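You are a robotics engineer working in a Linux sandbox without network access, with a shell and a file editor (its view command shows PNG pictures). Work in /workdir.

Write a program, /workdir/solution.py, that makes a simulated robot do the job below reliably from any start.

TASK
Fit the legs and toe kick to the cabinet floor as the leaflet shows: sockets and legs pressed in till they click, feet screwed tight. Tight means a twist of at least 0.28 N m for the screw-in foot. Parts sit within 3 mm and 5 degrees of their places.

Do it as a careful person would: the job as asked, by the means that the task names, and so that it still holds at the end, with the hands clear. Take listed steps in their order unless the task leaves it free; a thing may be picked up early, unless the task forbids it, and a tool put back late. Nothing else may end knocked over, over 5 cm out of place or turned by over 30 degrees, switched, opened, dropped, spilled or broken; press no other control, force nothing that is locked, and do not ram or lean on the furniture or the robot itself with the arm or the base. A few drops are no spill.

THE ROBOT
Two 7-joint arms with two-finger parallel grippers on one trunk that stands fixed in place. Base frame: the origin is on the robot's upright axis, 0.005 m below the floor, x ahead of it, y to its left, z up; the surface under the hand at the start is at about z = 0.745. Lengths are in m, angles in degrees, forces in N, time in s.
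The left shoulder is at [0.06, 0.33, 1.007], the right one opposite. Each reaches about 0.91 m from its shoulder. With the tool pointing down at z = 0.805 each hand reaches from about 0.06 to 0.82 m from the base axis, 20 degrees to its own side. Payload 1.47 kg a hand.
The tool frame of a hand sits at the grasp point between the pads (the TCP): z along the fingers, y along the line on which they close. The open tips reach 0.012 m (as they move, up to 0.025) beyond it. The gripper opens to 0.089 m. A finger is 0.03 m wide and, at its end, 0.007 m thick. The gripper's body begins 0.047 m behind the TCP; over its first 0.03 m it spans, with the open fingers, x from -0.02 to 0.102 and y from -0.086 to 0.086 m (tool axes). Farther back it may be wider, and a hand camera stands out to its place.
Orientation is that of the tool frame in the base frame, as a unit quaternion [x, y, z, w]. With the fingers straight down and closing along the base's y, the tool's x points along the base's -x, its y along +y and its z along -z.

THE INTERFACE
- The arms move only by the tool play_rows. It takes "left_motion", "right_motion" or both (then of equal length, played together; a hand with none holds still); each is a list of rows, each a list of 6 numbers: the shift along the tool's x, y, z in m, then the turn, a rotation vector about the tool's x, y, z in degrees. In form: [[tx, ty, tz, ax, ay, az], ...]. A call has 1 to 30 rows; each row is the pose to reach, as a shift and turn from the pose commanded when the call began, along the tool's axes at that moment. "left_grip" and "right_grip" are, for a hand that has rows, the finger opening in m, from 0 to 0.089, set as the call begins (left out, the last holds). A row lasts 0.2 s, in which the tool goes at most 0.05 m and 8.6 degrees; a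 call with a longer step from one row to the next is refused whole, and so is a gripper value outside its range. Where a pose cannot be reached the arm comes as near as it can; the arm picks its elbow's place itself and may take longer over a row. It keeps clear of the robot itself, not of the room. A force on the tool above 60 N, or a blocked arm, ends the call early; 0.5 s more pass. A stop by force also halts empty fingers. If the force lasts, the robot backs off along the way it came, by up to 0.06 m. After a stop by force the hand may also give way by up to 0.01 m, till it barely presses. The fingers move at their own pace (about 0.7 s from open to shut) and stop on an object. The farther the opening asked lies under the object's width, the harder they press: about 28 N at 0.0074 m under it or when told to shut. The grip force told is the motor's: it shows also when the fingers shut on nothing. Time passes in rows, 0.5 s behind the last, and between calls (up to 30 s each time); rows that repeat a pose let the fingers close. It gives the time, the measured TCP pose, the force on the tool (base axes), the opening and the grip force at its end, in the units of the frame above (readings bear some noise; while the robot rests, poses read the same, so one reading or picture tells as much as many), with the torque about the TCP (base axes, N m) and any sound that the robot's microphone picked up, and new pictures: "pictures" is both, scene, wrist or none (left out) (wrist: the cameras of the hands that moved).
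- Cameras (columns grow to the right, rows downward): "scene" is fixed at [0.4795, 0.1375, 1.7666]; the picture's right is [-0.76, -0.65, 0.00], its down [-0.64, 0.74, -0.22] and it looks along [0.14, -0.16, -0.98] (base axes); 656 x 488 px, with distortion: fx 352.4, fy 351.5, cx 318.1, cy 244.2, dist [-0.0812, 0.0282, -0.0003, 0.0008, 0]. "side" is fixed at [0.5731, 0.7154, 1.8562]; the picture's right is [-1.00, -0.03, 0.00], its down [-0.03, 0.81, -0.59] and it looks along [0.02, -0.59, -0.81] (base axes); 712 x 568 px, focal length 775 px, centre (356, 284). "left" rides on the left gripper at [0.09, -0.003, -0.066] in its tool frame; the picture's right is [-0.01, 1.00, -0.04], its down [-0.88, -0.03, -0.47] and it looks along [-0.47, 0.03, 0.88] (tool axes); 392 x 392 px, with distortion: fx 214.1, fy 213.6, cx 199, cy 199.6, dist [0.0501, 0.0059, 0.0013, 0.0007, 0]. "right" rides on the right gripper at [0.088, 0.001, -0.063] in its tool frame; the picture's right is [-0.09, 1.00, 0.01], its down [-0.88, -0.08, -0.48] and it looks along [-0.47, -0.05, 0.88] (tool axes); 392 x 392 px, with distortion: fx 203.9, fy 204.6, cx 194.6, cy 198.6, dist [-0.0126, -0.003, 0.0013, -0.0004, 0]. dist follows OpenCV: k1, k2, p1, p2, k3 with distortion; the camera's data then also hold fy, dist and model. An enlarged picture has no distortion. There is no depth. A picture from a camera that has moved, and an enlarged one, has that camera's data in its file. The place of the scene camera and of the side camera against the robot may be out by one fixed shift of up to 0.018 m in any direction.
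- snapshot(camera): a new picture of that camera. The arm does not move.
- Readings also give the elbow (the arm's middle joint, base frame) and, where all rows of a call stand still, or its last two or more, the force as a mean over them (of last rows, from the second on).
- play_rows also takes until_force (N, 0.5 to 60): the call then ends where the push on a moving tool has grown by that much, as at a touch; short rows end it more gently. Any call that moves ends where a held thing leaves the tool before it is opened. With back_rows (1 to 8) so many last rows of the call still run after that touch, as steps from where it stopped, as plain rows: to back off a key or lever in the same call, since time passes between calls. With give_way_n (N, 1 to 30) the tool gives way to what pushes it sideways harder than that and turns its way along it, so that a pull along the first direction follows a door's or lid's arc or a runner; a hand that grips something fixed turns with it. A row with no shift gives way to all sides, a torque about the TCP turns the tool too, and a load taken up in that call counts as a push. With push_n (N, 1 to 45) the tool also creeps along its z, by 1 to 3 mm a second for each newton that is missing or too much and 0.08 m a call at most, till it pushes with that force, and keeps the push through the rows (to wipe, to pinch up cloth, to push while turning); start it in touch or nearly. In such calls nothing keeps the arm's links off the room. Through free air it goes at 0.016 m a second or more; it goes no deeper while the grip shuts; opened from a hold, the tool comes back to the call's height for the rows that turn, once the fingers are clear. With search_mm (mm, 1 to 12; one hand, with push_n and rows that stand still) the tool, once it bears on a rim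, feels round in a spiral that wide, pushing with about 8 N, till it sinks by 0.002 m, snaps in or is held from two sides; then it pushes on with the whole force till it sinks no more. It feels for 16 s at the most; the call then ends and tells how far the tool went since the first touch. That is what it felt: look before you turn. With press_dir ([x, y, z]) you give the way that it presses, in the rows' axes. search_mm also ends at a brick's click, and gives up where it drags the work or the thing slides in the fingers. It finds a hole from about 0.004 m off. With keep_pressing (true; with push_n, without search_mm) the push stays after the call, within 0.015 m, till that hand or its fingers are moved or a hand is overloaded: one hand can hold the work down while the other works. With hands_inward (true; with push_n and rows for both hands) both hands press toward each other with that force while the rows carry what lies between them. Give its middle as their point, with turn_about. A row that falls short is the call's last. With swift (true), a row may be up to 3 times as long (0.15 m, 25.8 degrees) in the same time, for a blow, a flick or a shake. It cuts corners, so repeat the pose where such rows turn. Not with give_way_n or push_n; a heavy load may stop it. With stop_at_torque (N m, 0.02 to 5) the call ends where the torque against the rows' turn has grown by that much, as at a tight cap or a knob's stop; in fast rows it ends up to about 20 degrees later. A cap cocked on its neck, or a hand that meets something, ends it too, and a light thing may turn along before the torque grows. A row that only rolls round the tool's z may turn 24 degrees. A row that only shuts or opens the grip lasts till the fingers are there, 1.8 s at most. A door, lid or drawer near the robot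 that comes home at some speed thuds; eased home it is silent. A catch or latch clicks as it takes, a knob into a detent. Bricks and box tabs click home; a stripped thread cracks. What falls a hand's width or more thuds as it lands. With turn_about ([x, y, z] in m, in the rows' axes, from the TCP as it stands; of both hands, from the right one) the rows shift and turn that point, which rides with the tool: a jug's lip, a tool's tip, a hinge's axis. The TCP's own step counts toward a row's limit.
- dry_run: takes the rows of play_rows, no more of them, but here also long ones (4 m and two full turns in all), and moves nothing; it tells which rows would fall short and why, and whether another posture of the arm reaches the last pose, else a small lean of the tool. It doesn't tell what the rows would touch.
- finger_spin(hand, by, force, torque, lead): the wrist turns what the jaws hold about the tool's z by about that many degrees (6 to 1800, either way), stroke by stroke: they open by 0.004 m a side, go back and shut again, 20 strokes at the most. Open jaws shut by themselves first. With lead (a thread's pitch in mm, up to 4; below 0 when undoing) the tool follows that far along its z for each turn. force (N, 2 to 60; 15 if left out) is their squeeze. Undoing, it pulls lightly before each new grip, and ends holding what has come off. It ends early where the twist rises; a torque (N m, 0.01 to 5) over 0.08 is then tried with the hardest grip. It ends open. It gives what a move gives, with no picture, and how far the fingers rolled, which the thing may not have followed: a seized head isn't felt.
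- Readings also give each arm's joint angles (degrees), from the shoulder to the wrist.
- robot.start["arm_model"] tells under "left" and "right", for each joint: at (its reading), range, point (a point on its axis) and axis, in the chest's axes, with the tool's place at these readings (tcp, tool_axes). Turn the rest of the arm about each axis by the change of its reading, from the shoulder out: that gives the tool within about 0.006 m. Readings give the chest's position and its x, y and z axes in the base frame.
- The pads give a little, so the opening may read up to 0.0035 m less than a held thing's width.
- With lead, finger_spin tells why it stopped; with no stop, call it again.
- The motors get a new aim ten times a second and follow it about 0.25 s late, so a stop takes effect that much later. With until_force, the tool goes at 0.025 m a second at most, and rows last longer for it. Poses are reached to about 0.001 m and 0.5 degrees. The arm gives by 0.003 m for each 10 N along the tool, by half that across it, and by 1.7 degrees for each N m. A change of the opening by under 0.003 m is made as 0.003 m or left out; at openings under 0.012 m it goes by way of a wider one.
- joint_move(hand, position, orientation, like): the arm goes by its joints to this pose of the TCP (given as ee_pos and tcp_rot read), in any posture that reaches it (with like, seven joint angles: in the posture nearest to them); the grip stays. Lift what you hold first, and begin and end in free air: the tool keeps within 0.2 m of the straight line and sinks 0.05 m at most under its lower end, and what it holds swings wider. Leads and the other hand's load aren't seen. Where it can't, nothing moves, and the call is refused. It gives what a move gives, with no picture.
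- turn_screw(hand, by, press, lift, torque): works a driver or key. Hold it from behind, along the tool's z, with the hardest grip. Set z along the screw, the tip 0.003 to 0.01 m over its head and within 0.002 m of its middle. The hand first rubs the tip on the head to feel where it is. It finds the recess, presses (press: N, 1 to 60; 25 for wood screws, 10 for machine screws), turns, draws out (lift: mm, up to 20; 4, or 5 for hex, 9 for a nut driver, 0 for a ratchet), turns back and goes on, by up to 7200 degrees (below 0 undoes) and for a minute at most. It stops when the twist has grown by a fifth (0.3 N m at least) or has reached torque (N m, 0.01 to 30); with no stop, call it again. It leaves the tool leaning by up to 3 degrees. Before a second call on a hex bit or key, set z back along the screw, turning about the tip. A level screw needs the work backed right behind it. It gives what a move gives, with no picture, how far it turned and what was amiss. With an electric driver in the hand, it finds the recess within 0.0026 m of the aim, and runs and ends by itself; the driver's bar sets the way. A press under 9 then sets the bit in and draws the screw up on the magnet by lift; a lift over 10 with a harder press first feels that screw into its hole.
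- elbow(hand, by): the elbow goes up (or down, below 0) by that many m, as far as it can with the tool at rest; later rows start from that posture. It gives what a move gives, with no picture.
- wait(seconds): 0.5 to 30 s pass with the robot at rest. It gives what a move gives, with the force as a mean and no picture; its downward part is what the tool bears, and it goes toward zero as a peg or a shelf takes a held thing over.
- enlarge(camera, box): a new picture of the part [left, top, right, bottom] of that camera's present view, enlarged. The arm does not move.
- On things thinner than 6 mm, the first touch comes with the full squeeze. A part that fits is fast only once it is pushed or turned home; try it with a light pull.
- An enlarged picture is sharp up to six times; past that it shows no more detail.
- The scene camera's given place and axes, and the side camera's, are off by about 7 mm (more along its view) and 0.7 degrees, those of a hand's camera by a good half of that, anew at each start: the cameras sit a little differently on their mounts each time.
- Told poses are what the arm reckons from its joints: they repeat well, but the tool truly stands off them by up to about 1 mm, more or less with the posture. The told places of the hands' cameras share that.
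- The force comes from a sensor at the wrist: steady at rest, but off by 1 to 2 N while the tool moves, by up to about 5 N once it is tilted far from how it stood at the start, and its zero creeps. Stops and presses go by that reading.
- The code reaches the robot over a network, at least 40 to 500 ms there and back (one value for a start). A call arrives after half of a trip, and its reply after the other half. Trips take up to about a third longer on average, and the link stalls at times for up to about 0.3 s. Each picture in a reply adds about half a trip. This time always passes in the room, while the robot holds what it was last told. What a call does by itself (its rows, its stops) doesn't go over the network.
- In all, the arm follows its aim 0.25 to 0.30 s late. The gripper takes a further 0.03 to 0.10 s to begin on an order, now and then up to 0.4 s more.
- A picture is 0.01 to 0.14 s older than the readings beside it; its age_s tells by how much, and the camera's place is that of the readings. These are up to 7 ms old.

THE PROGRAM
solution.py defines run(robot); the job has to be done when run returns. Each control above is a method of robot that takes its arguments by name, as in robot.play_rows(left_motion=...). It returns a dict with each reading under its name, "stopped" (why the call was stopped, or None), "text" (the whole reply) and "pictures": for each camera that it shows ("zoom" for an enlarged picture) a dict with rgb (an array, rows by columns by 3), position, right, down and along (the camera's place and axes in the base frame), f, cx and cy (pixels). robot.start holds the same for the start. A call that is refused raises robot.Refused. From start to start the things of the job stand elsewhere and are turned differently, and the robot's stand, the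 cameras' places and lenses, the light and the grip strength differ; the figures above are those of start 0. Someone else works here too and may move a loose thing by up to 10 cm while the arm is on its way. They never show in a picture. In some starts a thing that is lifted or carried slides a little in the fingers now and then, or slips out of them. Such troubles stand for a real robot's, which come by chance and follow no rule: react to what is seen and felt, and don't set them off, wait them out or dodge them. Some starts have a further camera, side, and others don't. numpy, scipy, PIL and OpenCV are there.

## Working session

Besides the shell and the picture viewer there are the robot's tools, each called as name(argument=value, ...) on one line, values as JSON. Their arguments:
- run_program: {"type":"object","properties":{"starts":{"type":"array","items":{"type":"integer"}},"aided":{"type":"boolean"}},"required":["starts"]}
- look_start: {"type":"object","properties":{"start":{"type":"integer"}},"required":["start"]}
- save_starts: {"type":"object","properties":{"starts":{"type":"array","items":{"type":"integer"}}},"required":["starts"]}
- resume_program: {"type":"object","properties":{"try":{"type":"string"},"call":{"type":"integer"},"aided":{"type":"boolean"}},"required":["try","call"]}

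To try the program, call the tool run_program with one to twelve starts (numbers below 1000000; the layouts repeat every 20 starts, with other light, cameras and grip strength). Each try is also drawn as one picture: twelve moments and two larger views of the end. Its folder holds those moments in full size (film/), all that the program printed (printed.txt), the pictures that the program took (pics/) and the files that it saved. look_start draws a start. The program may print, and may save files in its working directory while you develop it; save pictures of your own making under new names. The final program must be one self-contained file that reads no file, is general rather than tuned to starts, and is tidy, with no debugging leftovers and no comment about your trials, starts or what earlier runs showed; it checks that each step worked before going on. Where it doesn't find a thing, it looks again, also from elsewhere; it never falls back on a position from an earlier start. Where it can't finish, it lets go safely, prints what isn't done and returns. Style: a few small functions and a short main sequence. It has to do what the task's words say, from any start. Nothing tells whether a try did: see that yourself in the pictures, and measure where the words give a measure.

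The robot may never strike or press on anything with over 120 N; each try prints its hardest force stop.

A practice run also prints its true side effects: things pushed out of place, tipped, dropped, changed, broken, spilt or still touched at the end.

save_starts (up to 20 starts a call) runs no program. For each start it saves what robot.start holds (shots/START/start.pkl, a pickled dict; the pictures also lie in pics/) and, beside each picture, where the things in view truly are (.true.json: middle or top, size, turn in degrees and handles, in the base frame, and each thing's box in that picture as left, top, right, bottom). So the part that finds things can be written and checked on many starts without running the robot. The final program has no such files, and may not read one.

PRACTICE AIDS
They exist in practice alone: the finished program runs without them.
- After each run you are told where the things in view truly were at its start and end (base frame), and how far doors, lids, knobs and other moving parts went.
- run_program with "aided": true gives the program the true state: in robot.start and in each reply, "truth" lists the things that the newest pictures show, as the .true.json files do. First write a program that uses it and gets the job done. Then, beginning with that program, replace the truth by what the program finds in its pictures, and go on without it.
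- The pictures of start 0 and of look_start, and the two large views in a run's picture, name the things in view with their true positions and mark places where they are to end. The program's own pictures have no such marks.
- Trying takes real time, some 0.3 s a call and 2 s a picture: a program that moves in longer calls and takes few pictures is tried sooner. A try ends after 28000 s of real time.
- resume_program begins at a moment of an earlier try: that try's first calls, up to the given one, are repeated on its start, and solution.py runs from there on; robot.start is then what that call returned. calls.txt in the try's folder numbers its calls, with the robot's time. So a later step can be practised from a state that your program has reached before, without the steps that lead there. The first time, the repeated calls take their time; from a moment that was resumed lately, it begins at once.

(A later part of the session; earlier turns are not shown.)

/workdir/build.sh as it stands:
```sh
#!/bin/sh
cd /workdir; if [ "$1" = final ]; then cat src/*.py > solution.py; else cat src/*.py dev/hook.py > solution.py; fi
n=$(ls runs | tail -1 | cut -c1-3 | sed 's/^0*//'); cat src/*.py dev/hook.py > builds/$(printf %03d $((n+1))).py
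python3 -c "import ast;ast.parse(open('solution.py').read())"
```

run_program(starts=[72,73,74,75,76,77,78,79,80,81,82,83])

```text
start 72: the program ran to its end; ended at 991 s after 533 calls; force stops 0; side effects: none; picture: runs/027_start72/film.png
truly, at the start (base frame, m): cabinet floor panel middle [0.404, 0.111, 0.748], turned -90.0 degrees; toe kick middle [0.578, 0.086, 0.801], turned -90.0 degrees; leg socket middle [0.488, 0.417, 0.769], turned 91.0 degrees; leg socket middle [0.49, 0.317, 0.769], turned 91.0 degrees; leg socket middle [0.322, 0.439, 0.757], turned 43.0 degrees; leg socket middle [0.403, 0.316, 0.769], turned 91.0 degrees; cabinet leg middle [0.486, -0.067, 0.756], turned -24.0 degrees; cabinet leg middle [0.388, -0.064, 0.756], turned -178.0 degrees; cabinet leg middle [0.539, -0.167, 0.781], turned 103.0 degrees; cabinet leg middle [0.69, -0.205, 0.756], turned -48.0 degrees; screw-in foot middle [0.332, -0.137, 0.764], turned -64.0 degrees; screw-in foot middle [0.319, -0.223, 0.764], turned -125.0 degrees; screw-in foot middle [0.496, -0.334, 0.758], turned 39.0 degrees; screw-in foot middle [0.403, -0.235, 0.764], turned 83.0 degrees; leg parts board middle [0.419, -0.193, 0.75], turned -98.0 degrees; toe kick parts board middle [0.593, 0.086, 0.757], turned -90.0 degrees
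truly, at the end (base frame, m): cabinet floor panel middle [0.402, 0.112, 0.748], turned -97.0 degrees; toe kick middle [0.453, 0.106, 0.797], turned -96.0 degrees; leg socket middle [0.431, 0.023, 0.765], turned -97.0 degrees; leg socket middle [0.45, 0.191, 0.765], turned 83.0 degrees; leg socket middle [0.336, 0.204, 0.765], turned -97.0 degrees; leg socket middle [0.316, 0.037, 0.765], turned 84.0 degrees; cabinet leg middle [0.316, 0.037, 0.798], turned 14.0 degrees; cabinet leg middle [0.431, 0.023, 0.798], turned 53.0 degrees; cabinet leg middle [0.336, 0.204, 0.798], turned 134.0 degrees; cabinet leg middle [0.45, 0.191, 0.798], turned -61.0 degrees; screw-in foot middle [0.45, 0.191, 0.839], turned 119.0 degrees; screw-in foot middle [0.336, 0.204, 0.839], turned -3.0 degrees; screw-in foot middle [0.431, 0.023, 0.839], turned -139.0 degrees; screw-in foot middle [0.316, 0.037, 0.839], turned -90.0 degrees; leg socket parts board middle [0.445, 0.366, 0.75], turned -89.0 degrees
All parts are fitted.

start 73: the program ran to its end; ended at 1369 s after 700 calls; force stops 0; side effects: none; picture: runs/027_start73/film.png
truly, at the start (base frame, m): cabinet floor panel middle [0.418, 0.091, 0.756], turned -93.0 degrees; toe kick middle [0.632, 0.116, 0.815], turned -102.0 degrees; leg socket middle [0.542, 0.446, 0.778], turned 93.0 degrees; leg socket middle [0.548, 0.335, 0.778], turned 93.0 degrees; leg socket middle [0.351, 0.459, 0.766], turned -28.0 degrees; leg socket middle [0.452, 0.329, 0.778], turned 93.0 degrees; cabinet leg middle [0.521, -0.122, 0.792], turned 116.0 degrees; cabinet leg middle [0.516, -0.218, 0.792], turned -4.0 degrees; cabinet leg middle [0.647, -0.204, 0.764], turned 101.0 degrees; cabinet leg middle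 [0.674, -0.131, 0.764], turned -69.0 degrees; screw-in foot middle [0.352, -0.113, 0.773], turned -179.0 degrees; screw-in foot middle [0.347, -0.21, 0.773], turned 111.0 degrees; screw-in foot middle [0.446, -0.118, 0.773], turned 120.0 degrees; screw-in foot middle [0.465, -0.333, 0.767], turned 126.0 degrees; leg parts board middle [0.455, -0.167, 0.758], turned -93.0 degrees; toe kick parts board middle [0.649, 0.112, 0.766], turned -102.0 degrees
truly, at the end (base frame, m): cabinet floor panel middle [0.416, 0.093, 0.756], turned -93.0 degrees; toe kick middle [0.473, 0.09, 0.811], turned -93.0 degrees; leg socket middle [0.325, 0.003, 0.774], turned -93.0 degrees; leg socket middle [0.464, 0.185, 0.774], turned 87.0 degrees; leg socket middle [0.335, 0.192, 0.774], turned -93.0 degrees; leg socket middle [0.454, -0.004, 0.774], turned 87.0 degrees; cabinet leg middle [0.335, 0.192, 0.812], turned 159.0 degrees; cabinet leg middle [0.464, 0.185, 0.812], turned 40.0 degrees; cabinet leg middle [0.454, -0.004, 0.812], turned 30.0 degrees; cabinet leg middle [0.325, 0.003, 0.812], turned -4.0 degrees; screw-in foot middle [0.325, 0.003, 0.857], turned -54.0 degrees; screw-in foot middle [0.464, 0.185, 0.857], turned -85.0 degrees; screw-in foot middle [0.454, -0.004, 0.857], turned -65.0 degrees; screw-in foot middle [0.335, 0.192, 0.857], turned -61.0 degrees; leg socket parts board middle [0.497, 0.388, 0.758], turned -87.0 degrees
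Setback: the fingers do not get down beside the part
Setback: the fingers do not get down beside the part
Setback: the foot is not properly in the hand
All parts are fitted.

start 74: the program ran to its end; ended at 1292 s after 599 calls; force stops 0; side effects: none; picture: runs/027_start74/film.png
truly, at the start (base frame, m): cabinet floor panel middle [0.469, 0.07, 0.758], turned -87.0 degrees; toe kick middle [0.664, 0.075, 0.814], turned -90.0 degrees; leg socket middle [0.553, 0.405, 0.779], turned 79.0 degrees; leg socket middle [0.531, 0.3, 0.779], turned 79.0 degrees; leg socket middle [0.355, 0.429, 0.767], turned -133.0 degrees; leg socket middle [0.365, 0.331, 0.767], turned -116.0 degrees; cabinet leg middle [0.582, -0.163, 0.793], turned 160.0 degrees; cabinet leg middle [0.49, -0.345, 0.766], turned 88.0 degrees; cabinet leg middle [0.732, -0.153, 0.766], turned -82.0 degrees; cabinet leg middle [0.747, -0.255, 0.766], turned 165.0 degrees; screw-in foot middle [0.419, -0.151, 0.774], turned 6.0 degrees; screw-in foot middle [0.413, -0.244, 0.774], turned -16.0 degrees; screw-in foot middle [0.51, -0.157, 0.774], turned -45.0 degrees; screw-in foot middle [0.608, -0.362, 0.768], turned 73.0 degrees; leg parts board middle [0.517, -0.204, 0.76], turned -94.0 degrees; leg socket parts board middle [0.496, 0.362, 0.76], turned -101.0 degrees
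truly, at the end (base frame, m): cabinet floor panel middle [0.467, 0.069, 0.758], turned -90.0 degrees; toe kick middle [0.522, 0.068, 0.81], turned -90.0 degrees; leg socket middle [0.385, 0.161, 0.775], turned -90.0 degrees; leg socket middle [0.509, 0.16, 0.775], turned -90.0 degrees; leg socket middle [0.383, -0.021, 0.775], turned 89.0 degrees; leg socket middle [0.507, -0.022, 0.775], turned 90.0 degrees; cabinet leg middle [0.509, 0.16, 0.812], turned -174.0 degrees; cabinet leg middle [0.383, -0.021, 0.812], turned 57.0 degrees; cabinet leg middle [0.507, -0.022, 0.812], turned -33.0 degrees; cabinet leg middle [0.385, 0.161, 0.812], turned -18.0 degrees; screw-in foot middle [0.383, -0.021, 0.855], turned 98.0 degrees; screw-in foot middle [0.509, 0.16, 0.855], turned 80.0 degrees; screw-in foot middle [0.507, -0.022, 0.855], turned 47.0 degrees; screw-in foot middle [0.385, 0.161, 0.855], turned -139.0 degrees; leg socket parts board middle [0.497, 0.362, 0.76], turned -102.0 degrees
Setback: stopped in row 2 (right hand): the held thing left the tool; the commanded pose is now the measured one
All parts are fitted.

start 75: the program ran to its end; ended at 2223 s after 980 calls; force stops 0; side effects: none; picture: runs/027_start75/film.png
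truly, at the start (base frame, m): cabinet floor panel middle [0.408, -0.017, 0.744], turned -87.0 degrees; toe kick middle [0.601, 0.012, 0.795], turned -85.0 degrees; leg socket middle [0.451, 0.332, 0.764], turned 96.0 degrees; leg socket middle [0.461, 0.237, 0.764], turned 96.0 degrees; leg socket middle [0.368, 0.323, 0.764], turned 96.0 degrees; leg socket middle [0.378, 0.228, 0.764], turned 96.0 degrees; cabinet leg middle [0.502, -0.241, 0.776], turned -136.0 degrees; cabinet leg middle [0.458, -0.384, 0.752], turned -8.0 degrees; cabinet leg middle [0.675, -0.369, 0.752], turned -89.0 degrees; cabinet leg middle [0.652, -0.221, 0.752], turned 0.0 degrees; screw-in foot middle [0.357, -0.225, 0.759], turned -122.0 degrees; screw-in foot middle [0.348, -0.308, 0.759], turned 147.0 degrees; screw-in foot middle [0.438, -0.234, 0.759], turned -23.0 degrees; screw-in foot middle [0.429, -0.316, 0.759], turned -132.0 degrees; leg parts board middle [0.442, -0.276, 0.746], turned -96.0 degrees; toe kick parts board middle [0.615, 0.014, 0.753], turned -85.0 degrees
truly, at the end (base frame, m): cabinet floor panel middle [0.403, -0.021, 0.744], turned -88.0 degrees; toe kick middle [0.451, -0.019, 0.792], turned -88.0 degrees; leg socket middle [0.443, -0.1, 0.76], turned 92.0 degrees; leg socket middle [0.437, 0.062, 0.76], turned 92.0 degrees; leg socket middle [0.333, -0.105, 0.76], turned -88.0 degrees; leg socket middle [0.326, 0.058, 0.76], turned 92.0 degrees; cabinet leg middle [0.326, 0.058, 0.793], turned -102.0 degrees; cabinet leg middle [0.333, -0.105, 0.793], turned -17.0 degrees; cabinet leg middle [0.437, 0.062, 0.793], turned -34.0 degrees; cabinet leg middle [0.443, -0.1, 0.793], turned 57.0 degrees; screw-in foot middle [0.437, 0.062, 0.831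], turned -123.0 degrees; screw-in foot middle [0.326, 0.058, 0.831], turned 85.0 degrees; screw-in foot middle [0.443, -0.1, 0.831], turned -61.0 degrees; screw-in foot middle [0.333, -0.105, 0.831], turned -154.0 degrees; yellow cloth middle [0.601, 0.587, 0.759], its own corners [[0.501, 0.528, 0.737], [0.6, 0.562, 0.737], [0.724, 0.674, 0.737], [0.585, 0.526, 0.737]], 25% lying open; leg socket parts board middle [0.415, 0.28, 0.746], turned -84.0 degrees
Setback: a pose is out of reach
Setback: a pose is out of reach
Setback: a pose is out of reach
Setback: a pose is out of reach
Setback: the leg is not properly in the hand
Setback: a pose is out of reach
Setback: a pose is out of reach
Setback: a pose is out of reach
Setback: the foot has slid in the fingers and may be askew
Setback: the foot has slid in the fingers and may be askew
All parts are fitted.

start 76: the program ran to its end; ended at 995 s after 501 calls; force stops 0; side effects: none; picture: runs/027_start76/film.png
truly, at the start (base frame, m): cabinet floor panel middle [0.534, 0.124, 0.739], turned -90.0 degrees; toe kick middle [0.736, 0.078, 0.791], turned 87.0 degrees; leg socket middle [0.626, 0.442, 0.758], turned 90.0 degrees; leg socket middle [0.626, 0.343, 0.758], turned 90.0 degrees; leg socket middle [0.541, 0.442, 0.758], turned 90.0 degrees; leg socket middle [0.541, 0.344, 0.758], turned 90.0 degrees; cabinet leg middle [0.627, -0.139, 0.771], turned 154.0 degrees; cabinet leg middle [0.623, -0.224, 0.771], turned -20.0 degrees; cabinet leg middle [0.684, -0.141, 0.771], turned 145.0 degrees; cabinet leg middle [0.697, -0.315, 0.746], turned -28.0 degrees; screw-in foot middle [0.477, -0.133, 0.754], turned 18.0 degrees; screw-in foot middle [0.474, -0.218, 0.754],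 turned 40.0 degrees; screw-in foot middle [0.561, -0.136, 0.754], turned 82.0 degrees; screw-in foot middle [0.561, -0.338, 0.748], turned 102.0 degrees; leg parts board middle [0.568, -0.179, 0.74], turned -92.0 degrees; leg socket parts board middle [0.584, 0.393, 0.74], turned -90.0 degrees
truly, at the end (base frame, m): cabinet floor panel middle [0.53, 0.124, 0.739], turned -91.0 degrees; toe kick middle [0.581, 0.124, 0.787], turned -91.0 degrees; leg socket middle [0.567, 0.04, 0.755], turned -91.0 degrees; leg socket middle [0.456, 0.209, 0.755], turned -91.0 degrees; leg socket middle [0.453, 0.042, 0.755], turned -91.0 degrees; leg socket middle [0.569, 0.207, 0.755], turned -91.0 degrees; cabinet leg middle [0.569, 0.207, 0.788], turned 178.0 degrees; cabinet leg middle [0.567, 0.04, 0.788], turned 4.0 degrees; cabinet leg middle [0.453, 0.042, 0.788], turned 167.0 degrees; cabinet leg middle [0.456, 0.209, 0.788], turned -25.0 degrees; screw-in foot middle [0.453, 0.042, 0.828], turned -79.0 degrees; screw-in foot middle [0.569, 0.207, 0.828], turned -36.0 degrees; screw-in foot middle [0.567, 0.04, 0.828], turned -13.0 degrees; screw-in foot middle [0.456, 0.209, 0.828], turned 57.0 degrees
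All parts are fitted.

start 77: the program ran to its end; ended at 1008 s after 530 calls; force stops 0; side effects: none; picture: runs/027_start77/film.png
truly, at the start (base frame, m): cabinet floor panel middle [0.44, 0.148, 0.746], turned -88.0 degrees; toe kick middle [0.652, 0.115, 0.8], turned -79.0 degrees; leg socket middle [0.487, 0.48, 0.766], turned 102.0 degrees; leg socket middle [0.507, 0.38, 0.766], turned 102.0 degrees; leg socket middle [0.4, 0.462, 0.766], turned 102.0 degrees; leg socket middle [0.365, 0.345, 0.757], turned 99.0 degrees; cabinet leg middle [0.524, -0.032, 0.754], turned -29.0 degrees; cabinet leg middle [0.542, -0.213, 0.779], turned -57.0 degrees; cabinet leg middle [0.612, -0.133, 0.779], turned 34.0 degrees; cabinet leg middle [0.699, -0.121, 0.754], turned -84.0 degrees; screw-in foot middle [0.4, -0.106, 0.762], turned 116.0 degrees; screw-in foot middle [0.389, -0.193, 0.762], turned 27.0 degrees; screw-in foot middle [0.486, -0.117, 0.762], turned -179.0 degrees; screw-in foot middle [0.503, -0.297, 0.756], turned 105.0 degrees; leg parts board middle [0.49, -0.162, 0.748], turned -97.0 degrees; leg socket parts board middle [0.454, 0.421, 0.748], turned -78.0 degrees
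truly, at the end (base frame, m): cabinet floor panel middle [0.434, 0.152, 0.746], turned -89.0 degrees; toe kick middle [0.486, 0.153, 0.796], turned -89.0 degrees; leg socket middle [0.475, 0.066, 0.763], turned -89.0 degrees; leg socket middle [0.472, 0.239, 0.763], turned 91.0 degrees; leg socket middle [0.358, 0.064, 0.763], turned -89.0 degrees; leg socket middle [0.354, 0.237, 0.763], turned 91.0 degrees; cabinet leg middle [0.358, 0.064, 0.797], turned 21.0 degrees; cabinet leg middle [0.472, 0.239, 0.797], turned -34.0 degrees; cabinet leg middle [0.354, 0.237, 0.797], turned 72.0 degrees; cabinet leg middle [0.475, 0.066, 0.797], turned -44.0 degrees; screw-in foot middle [0.358, 0.064, 0.838], turned -128.0 degrees; screw-in foot middle [0.472, 0.239, 0.838], turned 180.0 degrees; screw-in foot middle [0.475, 0.066, 0.838], turned -50.0 degrees; screw-in foot middle [0.354, 0.237, 0.838], turned -87.0 degrees; leg socket parts board middle [0.453, 0.421, 0.748], turned -78.0 degrees
All parts are fitted.

start 78: the program ran to its end; ended at 1079 s after 601 calls; force stops 0; side effects: none; picture: runs/027_start78/film.png
truly, at the start (base frame, m): cabinet floor panel middle [0.387, -0.054, 0.756], turned -97.0 degrees; toe kick middle [0.571, -0.073, 0.81], turned -101.0 degrees; leg socket middle [0.461, 0.304, 0.777], turned 89.0 degrees; leg socket middle [0.459, 0.202, 0.777], turned 89.0 degrees; leg socket middle [0.372, 0.306, 0.777], turned 89.0 degrees; leg socket middle [0.37, 0.204, 0.777], turned 89.0 degrees; cabinet leg middle [0.481, -0.285, 0.789], turned -50.0 degrees; cabinet leg middle [0.468, -0.373, 0.789], turned -46.0 degrees; cabinet leg middle [0.539, -0.294, 0.789], turned 7.0 degrees; cabinet leg middle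 [0.676, -0.311, 0.764], turned 112.0 degrees; screw-in foot middle [0.327, -0.262, 0.772], turned 86.0 degrees; screw-in foot middle [0.314, -0.349, 0.772], turned 149.0 degrees; screw-in foot middle [0.413, -0.275, 0.772], turned 141.0 degrees; screw-in foot middle [0.407, -0.484, 0.766], turned 53.0 degrees; leg parts board middle [0.416, -0.32, 0.758], turned -99.0 degrees; leg socket parts board middle [0.416, 0.254, 0.758], turned -91.0 degrees
truly, at the end (base frame, m): cabinet floor panel middle [0.384, -0.054, 0.756], turned -98.0 degrees; toe kick middle [0.437, -0.062, 0.806], turned -98.0 degrees; leg socket middle [0.411, -0.146, 0.773], turned 82.0 degrees; leg socket middle [0.435, 0.026, 0.773], turned 82.0 degrees; leg socket middle [0.294, -0.13, 0.773], turned -98.0 degrees; leg socket middle [0.318, 0.042, 0.773], turned 83.0 degrees; cabinet leg middle [0.294, -0.13, 0.807], turned -23.0 degrees; cabinet leg middle [0.435, 0.026, 0.807], turned -2.0 degrees; cabinet leg middle [0.318, 0.042, 0.807], turned 49.0 degrees; cabinet leg middle [0.411, -0.146, 0.807], turned 20.0 degrees; screw-in foot middle [0.294, -0.13, 0.849], turned -166.0 degrees; screw-in foot middle [0.318, 0.042, 0.849], turned 149.0 degrees; screw-in foot middle [0.411, -0.146, 0.849], turned -98.0 degrees; screw-in foot middle [0.435, 0.026, 0.849], turned -100.0 degrees; leg parts board middle [0.416, -0.32, 0.758], turned -99.0 degrees; leg socket parts board middle [0.416, 0.254, 0.758], turned -91.0 degrees
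Setback: stopped in row 2 (right hand): the held thing left the tool; the commanded pose is now the measured one
Setback: the foot has slid in the fingers and may be askew
All parts are fitted.

start 79: the program ran to its end; ended at 1028 s after 550 calls; force stops 0; side effects: none; picture: runs/027_start79/film.png
truly, at the start (base frame, m): cabinet floor panel middle [0.41, -0.008, 0.739], turned 83.0 degrees; toe kick middle [0.617, -0.016, 0.795], turned -83.0 degrees; leg socket middle [0.507, 0.289, 0.76], turned 81.0 degrees; leg socket middle [0.491, 0.185, 0.76], turned 81.0 degrees; leg socket middle [0.338, 0.319, 0.748], turned 150.0 degrees; leg socket middle [0.401, 0.199, 0.76], turned 81.0 degrees; cabinet leg middle [0.529, -0.192, 0.747], turned -16.0 degrees; cabinet leg middle [0.495, -0.465, 0.747], turned 46.0 degrees; cabinet leg middle [0.656, -0.282, 0.747], turned -80.0 degrees; cabinet leg middle [0.67, -0.395, 0.747], turned 175.0 degrees; screw-in foot middle [0.362, -0.269, 0.755], turned 34.0 degrees; screw-in foot middle [0.361, -0.359, 0.755], turned 167.0 degrees; screw-in foot middle [0.45, -0.27, 0.755], turned -110.0 degrees; screw-in foot middle [0.449, -0.36, 0.755], turned 51.0 degrees; leg parts board middle [0.46, -0.315, 0.741], turned -91.0 degrees; toe kick parts board middle [0.632, -0.014, 0.748], turned -83.0 degrees
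truly, at the end (base frame, m): cabinet floor panel middle [0.405, -0.01, 0.739], turned 75.0 degrees; toe kick middle [0.353, 0.003, 0.791], turned 76.0 degrees; leg socket middle [0.46, -0.116, 0.756], turned -105.0 degrees; leg socket middle [0.505, 0.055, 0.756], turned 75.0 degrees; leg socket middle [0.343, -0.085, 0.756], turned 75.0 degrees; leg socket middle [0.389, 0.086, 0.756], turned 75.0 degrees; cabinet leg middle [0.46, -0.116, 0.792], turned 36.0 degrees; cabinet leg middle [0.343, -0.085, 0.792], turned 30.0 degrees; cabinet leg middle [0.389, 0.086, 0.792], turned 14.0 degrees; cabinet leg middle [0.505, 0.055, 0.792], turned -62.0 degrees; screw-in foot middle [0.505, 0.055, 0.834], turned -18.0 degrees; screw-in foot middle [0.389, 0.086, 0.834], turned -121.0 degrees; screw-in foot middle [0.46, -0.116, 0.834], turned 162.0 degrees; screw-in foot middle [0.343, -0.085, 0.834], turned -2.0 degrees; leg parts board middle [0.46, -0.315, 0.741], turned -91.0 degrees
All parts are fitted.

start 80: the program ran to its end; ended at 932 s after 509 calls; force stops 0; side effects: none; picture: runs/027_start80/film.png
truly, at the start (base frame, m): cabinet floor panel middle [0.521, -0.009, 0.754], turned 180.0 degrees; toe kick middle [0.723, -0.021, 0.81], turned -98.0 degrees; leg socket middle [0.565, 0.294, 0.775], turned 86.0 degrees; leg socket middle [0.557, 0.187, 0.775], turned 86.0 degrees; leg socket middle [0.473, 0.3, 0.775], turned 86.0 degrees; leg socket middle [0.465, 0.194, 0.775], turned 86.0 degrees; cabinet leg middle [0.581, -0.273, 0.789], turned -148.0 degrees; cabinet leg middle [0.572, -0.364, 0.789], turned 157.0 degrees; cabinet leg middle [0.7, -0.273, 0.785], turned -85.0 degrees; cabinet leg middle [0.787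, -0.348, 0.762], turned -152.0 degrees; screw-in foot middle [0.421, -0.256, 0.77], turned -57.0 degrees; screw-in foot middle [0.411, -0.347, 0.77], turned 114.0 degrees; screw-in foot middle [0.51, -0.265, 0.77], turned 157.0 degrees; screw-in foot middle [0.509, -0.443, 0.764], turned 48.0 degrees; leg parts board middle [0.515, -0.312, 0.756], turned -96.0 degrees; leg socket parts board middle [0.515, 0.244, 0.756], turned -94.0 degrees
truly, at the end (base frame, m): cabinet floor panel middle [0.519, -0.007, 0.754], turned 176.0 degrees; toe kick middle [0.516, -0.061, 0.806], turned 176.0 degrees; leg socket middle [0.427, -0.042, 0.771], turned -4.0 degrees; leg socket middle [0.615, 0.069, 0.771], turned 176.0 degrees; leg socket middle [0.607, -0.053, 0.771], turned -3.0 degrees; leg socket middle [0.435, 0.081, 0.771], turned -4.0 degrees; cabinet leg middle [0.435, 0.081, 0.807], turned -123.0 degrees; cabinet leg middle [0.607, -0.053, 0.807], turned -170.0 degrees; cabinet leg middle [0.615, 0.069, 0.807], turned -53.0 degrees; cabinet leg middle [0.427, -0.042, 0.807], turned -4.0 degrees; screw-in foot middle [0.435, 0.081, 0.85], turned 155.0 degrees; screw-in foot middle [0.615, 0.069, 0.85], turned -19.0 degrees; screw-in foot middle [0.427, -0.042, 0.85], turned 2.0 degrees; screw-in foot middle [0.607, -0.053, 0.85], turned -80.0 degrees; leg parts board middle [0.515, -0.312, 0.756], turned -96.0 degrees
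All parts are fitted.

start 81: the program ran to its end; ended at 1114 s after 603 calls; force stops 0; side effects: none; picture: runs/027_start81/film.png
truly, at the start (base frame, m): cabinet floor panel middle [0.361, 0.011, 0.755], turned -178.0 degrees; toe kick middle [0.563, 0.045, 0.812], turned -82.0 degrees; leg socket middle [0.422, 0.376, 0.777], turned 94.0 degrees; leg socket middle [0.461, 0.224, 0.777], turned -131.0 degrees; leg socket middle [0.33, 0.369, 0.777], turned 94.0 degrees; leg socket middle [0.251, 0.257, 0.764], turned 22.0 degrees; cabinet leg middle [0.46, -0.203, 0.79], turned -62.0 degrees; cabinet leg middle [0.366, -0.419, 0.764], turned 51.0 degrees; cabinet leg middle [0.519, -0.362, 0.764], turned -12.0 degrees; cabinet leg middle [0.583, -0.184, 0.764], turned 76.0 degrees; screw-in foot middle [0.298, -0.205, 0.772], turned -82.0 degrees; screw-in foot middle [0.299, -0.297, 0.772], turned 118.0 degrees; screw-in foot middle [0.388, -0.204, 0.772], turned -45.0 degrees; screw-in foot middle [0.39, -0.296, 0.772], turned 93.0 degrees; leg parts board middle [0.399, -0.25, 0.757], turned -89.0 degrees; toe kick parts board middle [0.578, 0.047, 0.765], turned -82.0 degrees
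truly, at the end (base frame, m): cabinet floor panel middle [0.358, 0.009, 0.755], turned -178.0 degrees; toe kick middle [0.36, -0.045, 0.808], turned -178.0 degrees; leg socket middle [0.449, -0.029, 0.773], turned 1.0 degrees; leg socket middle [0.445, 0.094, 0.773], turned 2.0 degrees; leg socket middle [0.265, 0.088, 0.773], turned -178.0 degrees; leg socket middle [0.269, -0.035, 0.773], turned -179.0 degrees; cabinet leg middle [0.265, 0.088, 0.809], turned -17.0 degrees; cabinet leg middle [0.449, -0.029, 0.809], turned 62.0 degrees; cabinet leg middle [0.269, -0.035, 0.809], turned -43.0 degrees; cabinet leg middle [0.445, 0.094, 0.809], turned -29.0 degrees; screw-in foot middle [0.445, 0.094, 0.852], turned -4.0 degrees; screw-in foot middle [0.265, 0.088, 0.852], turned -167.0 degrees; screw-in foot middle [0.449, -0.029, 0.852], turned 6.0 degrees; screw-in foot middle [0.269, -0.035, 0.852], turned 156.0 degrees; leg socket parts board middle [0.381, 0.319, 0.757], turned -86.0 degrees; yellow cloth middle [0.568, 0.613, 0.769], its own corners [[0.468, 0.554, 0.747], [0.567, 0.588, 0.747], [0.691, 0.699, 0.747], [0.552, 0.552, 0.747]], 25% lying open
Setback: stopped in row 5 (right hand): the held thing left the tool; the commanded pose is now the measured one
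All parts are fitted.

start 82: the program ran to its end; ended at 1123 s after 580 calls; force stops 0; side effects: none; picture: runs/027_start82/film.png
truly, at the start (base frame, m): cabinet floor panel middle [0.389, -0.017, 0.758], turned -103.0 degrees; toe kick middle [0.584, -0.042, 0.809], turned -92.0 degrees; leg socket middle [0.426, 0.318, 0.777], turned 94.0 degrees; leg socket middle [0.433, 0.22, 0.777], turned 94.0 degrees; leg socket middle [0.342, 0.312, 0.777], turned 94.0 degrees; leg socket middle [0.349, 0.214, 0.777], turned 94.0 degrees; cabinet leg middle [0.478, -0.486, 0.765], turned 153.0 degrees; cabinet leg middle [0.384, -0.477, 0.765], turned 104.0 degrees; cabinet leg middle [0.631, -0.304, 0.765], turned -36.0 degrees; cabinet leg middle [0.589, -0.408, 0.765], turned 87.0 degrees; screw-in foot middle [0.324, -0.279, 0.773], turned 126.0 degrees; screw-in foot middle [0.325, -0.364, 0.773], turned 139.0 degrees; screw-in foot middle [0.405, -0.214, 0.767], turned -119.0 degrees; screw-in foot middle [0.407, -0.363, 0.773], turned 2.0 degrees; leg parts board middle [0.416, -0.321, 0.76], turned -90.0 degrees; toe kick parts board middle [0.599, -0.042, 0.766], turned -92.0 degrees
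truly, at the end (base frame, m): cabinet floor panel middle [0.386, -0.018, 0.758], turned -103.0 degrees; toe kick middle [0.435, -0.03, 0.805], turned -103.0 degrees; leg socket middle [0.294, -0.082, 0.774], turned 78.0 degrees; leg socket middle [0.441, 0.054, 0.774], turned 77.0 degrees; leg socket middle [0.404, -0.107, 0.774], turned 78.0 degrees; leg socket middle [0.332, 0.079, 0.774], turned 77.0 degrees; cabinet leg middle [0.404, -0.107, 0.807], turned 47.0 degrees; cabinet leg middle [0.294, -0.082, 0.807], turned 47.0 degrees; cabinet leg middle [0.441, 0.054, 0.807], turned -28.0 degrees; cabinet leg middle [0.332, 0.079, 0.807], turned 28.0 degrees; screw-in foot middle [0.294, -0.082, 0.846], turned -114.0 degrees; screw-in foot middle [0.332, 0.079, 0.846], turned 103.0 degrees; screw-in foot middle [0.441, 0.054, 0.846], turned 24.0 degrees; screw-in foot middle [0.404, -0.107, 0.846], turned 125.0 degrees; leg parts board middle [0.416, -0.321, 0.76], turned -90.0 degrees; yellow cloth middle [0.591, 0.54, 0.772], its own corners [[0.491, 0.482, 0.75], [0.59, 0.515, 0.75], [0.715, 0.626, 0.75], [0.574, 0.479, 0.75]], 25% lying open
Setback: the foot has slid in the fingers and may be askew
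All parts are fitted.

start 83: the program ran to its end; ended at 1167 s after 525 calls; force stops 0; side effects: none; picture: runs/027_start83/film.png
truly, at the start (base frame, m): cabinet floor panel middle [0.441, 0.01, 0.739], turned -92.0 degrees; toe kick middle [0.653, -0.017, 0.795], turned 81.0 degrees; leg socket middle [0.508, 0.345, 0.76], turned 104.0 degrees; leg socket middle [0.534, 0.244, 0.76], turned 104.0 degrees; leg socket middle [0.421, 0.323, 0.76], turned 104.0 degrees; leg socket middle [0.371, 0.212, 0.748], turned 90.0 degrees; cabinet leg middle [0.535, -0.252, 0.773], turned 130.0 degrees; cabinet leg middle [0.46, -0.445, 0.747], turned 168.0 degrees; cabinet leg middle [0.691, -0.394, 0.747], turned 84.0 degrees; cabinet leg middle [0.599, -0.34, 0.773], turned 164.0 degrees; screw-in foot middle [0.376, -0.258, 0.755], turned -47.0 degrees; screw-in foot middle [0.38, -0.349, 0.755], turned -61.0 degrees; screw-in foot middle [0.464, -0.255, 0.755], turned -61.0 degrees; screw-in foot middle [0.532, -0.413, 0.749], turned -11.0 degrees; leg socket parts board middle [0.477, 0.284, 0.741], turned -76.0 degrees; toe kick parts board middle [0.658, -0.011, 0.748], turned -99.0 degrees
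truly, at the end (base frame, m): cabinet floor panel middle [0.438, 0.012, 0.739], turned -93.0 degrees; toe kick middle [0.492, 0.01, 0.791], turned -93.0 degrees; leg socket middle [0.475, -0.078, 0.757], turned 87.0 degrees; leg socket middle [0.482, 0.098, 0.757], turned 87.0 degrees; leg socket middle [0.354, -0.073, 0.757], turned 88.0 degrees; leg socket middle [0.362, 0.104, 0.757], turned 87.0 degrees; cabinet leg middle [0.362, 0.104, 0.792], turned 176.0 degrees; cabinet leg middle [0.475, -0.078, 0.792], turned 84.0 degrees; cabinet leg middle [0.354, -0.073, 0.792], turned 29.0 degrees; cabinet leg middle [0.482, 0.098, 0.792], turned -152.0 degrees; screw-in foot middle [0.482, 0.098, 0.834], turned -149.0 degrees; screw-in foot middle [0.362, 0.104, 0.834], turned 47.0 degrees; screw-in foot middle [0.475, -0.078, 0.834], turned 178.0 degrees; screw-in foot middle [0.354, -0.073, 0.834], turned -95.0 degrees; leg parts board middle [0.476, -0.299, 0.741], turned -88.0 degrees
All parts are fitted.
```

```bash
cd /workdir; cp solution.py builds/final_027.py; cp -r src src_027; ls runs/027_start75 | head; head -c 1200 runs/027_start75/calls.txt; echo; sed -n 290,300p runs/027_start75/calls.txt | cut -c1-250
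```

```text
calls.txt
film
film.png
pics
printed.txt
solution.py
1 0.9 s play_rows
2 2.6 s play_rows
3 3.6 s play_rows
4 4.7 s play_rows
5 6.4 s play_rows
6 7.5 s play_rows
7 10.1 s joint_move
8 12.7 s joint_move
9 14.0 s joint_move
10 16.2 s joint_move
11 19.1 s joint_move
12 19.4 s snapshot
13 21.9 s joint_move
14 22.3 s snapshot
15 24.1 s joint_move
16 24.5 s snapshot
17 27.9 s joint_move
18 28.2 s snapshot
19 32.9 s joint_move
20 33.2 s snapshot
21 35.7 s joint_move
22 36.1 s snapshot
23 38.9 s joint_move
24 39.2 s snapshot
25 41.0 s joint_move
26 42.8 s joint_move
27 43.1 s snapshot
28 45.6 s joint_move
29 48.1 s joint_move
30 50.5 s joint_move
31 50.8 s snapshot
32 53.0 s joint_move
33 53.4 s snapshot
34 55.9 s joint_move
35 58.2 s joint_move
36 60.7 s joint_move
37 63.2 s joint_move
38 63.6 s snapshot
39 66.0 s joint_move
40 66.4 s snapshot
41 70.0 s joint_move
42 70.3 s snapshot
43 75.0 s joint_move
44 75.4 s snapshot
45 77.9 s joint_move
46 78.3 s snapshot
47 81.0 s joint_move
48 81.3 s snapshot
49 83.2 s joint_move
50 84.8 s joint_move
51 85.2 s snapshot
52 87.8 s joint_move
53 90.1 s joint_move
54 92.5 s joint_move
55 92.8 s snapshot
56 95.0 s joint_move
57 95.4 s snapshot
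58 127.7 s joint_move
59 130.1 s joint_move
60 132.2 s joint_m
290 642.1 s play_rows
291 643.6 s play_rows
292 645.6 s play_rows
293 647.7 s joint_move
294 650.5 s joint_move
295 653.4 s joint_move
296 653.8 s snapshot
297 655.2 s play_rows
298 658.3 s play_rows
299 660.3 s play_rows
300 661.6 s play_rows
```

View /workdir/runs/027_start75/film.png

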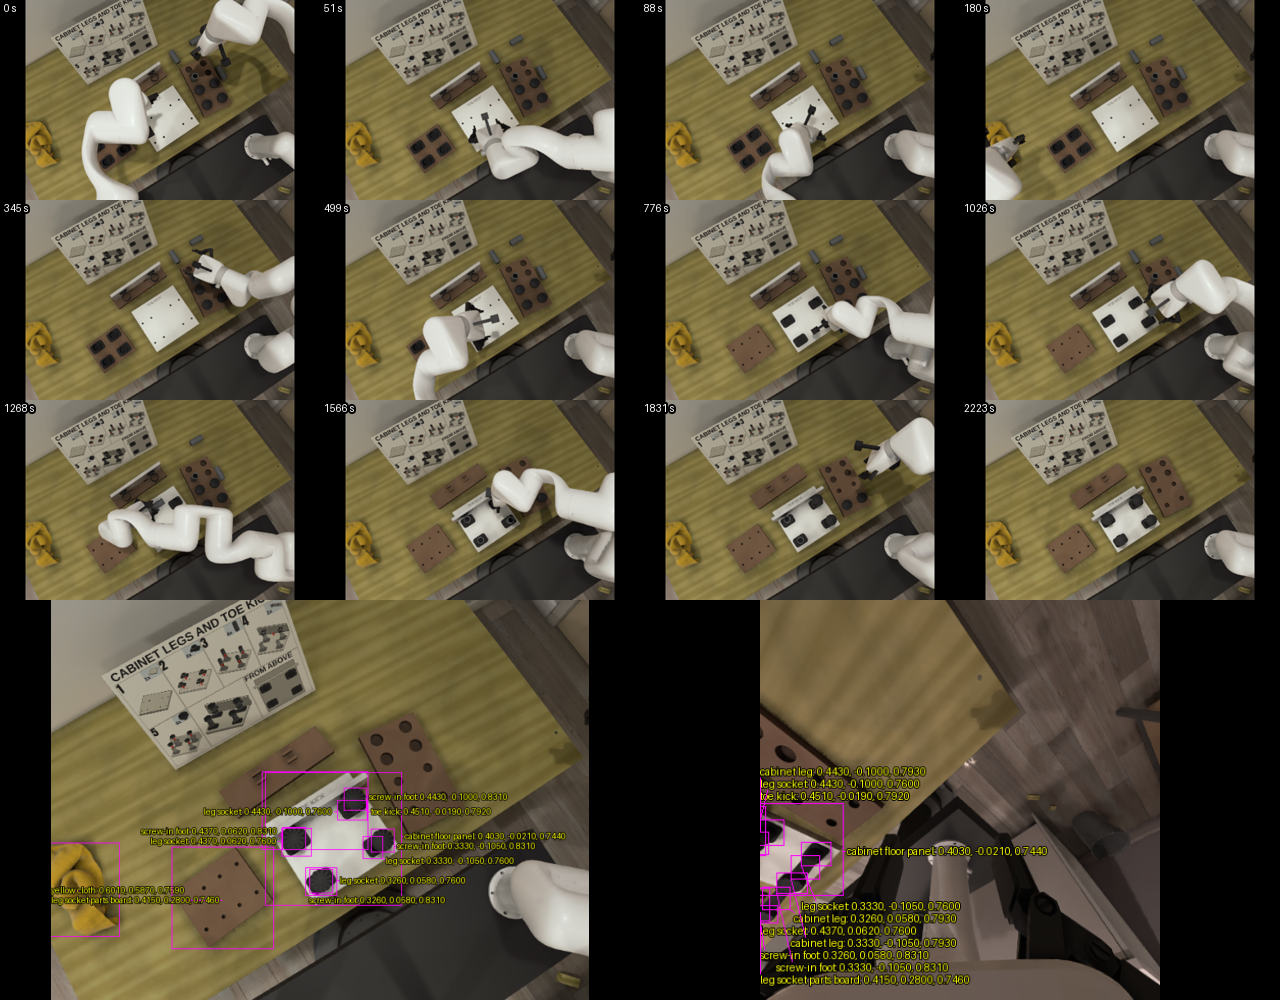

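```bash
cd /workdir; ./build.sh
```

```text
(no output)
```

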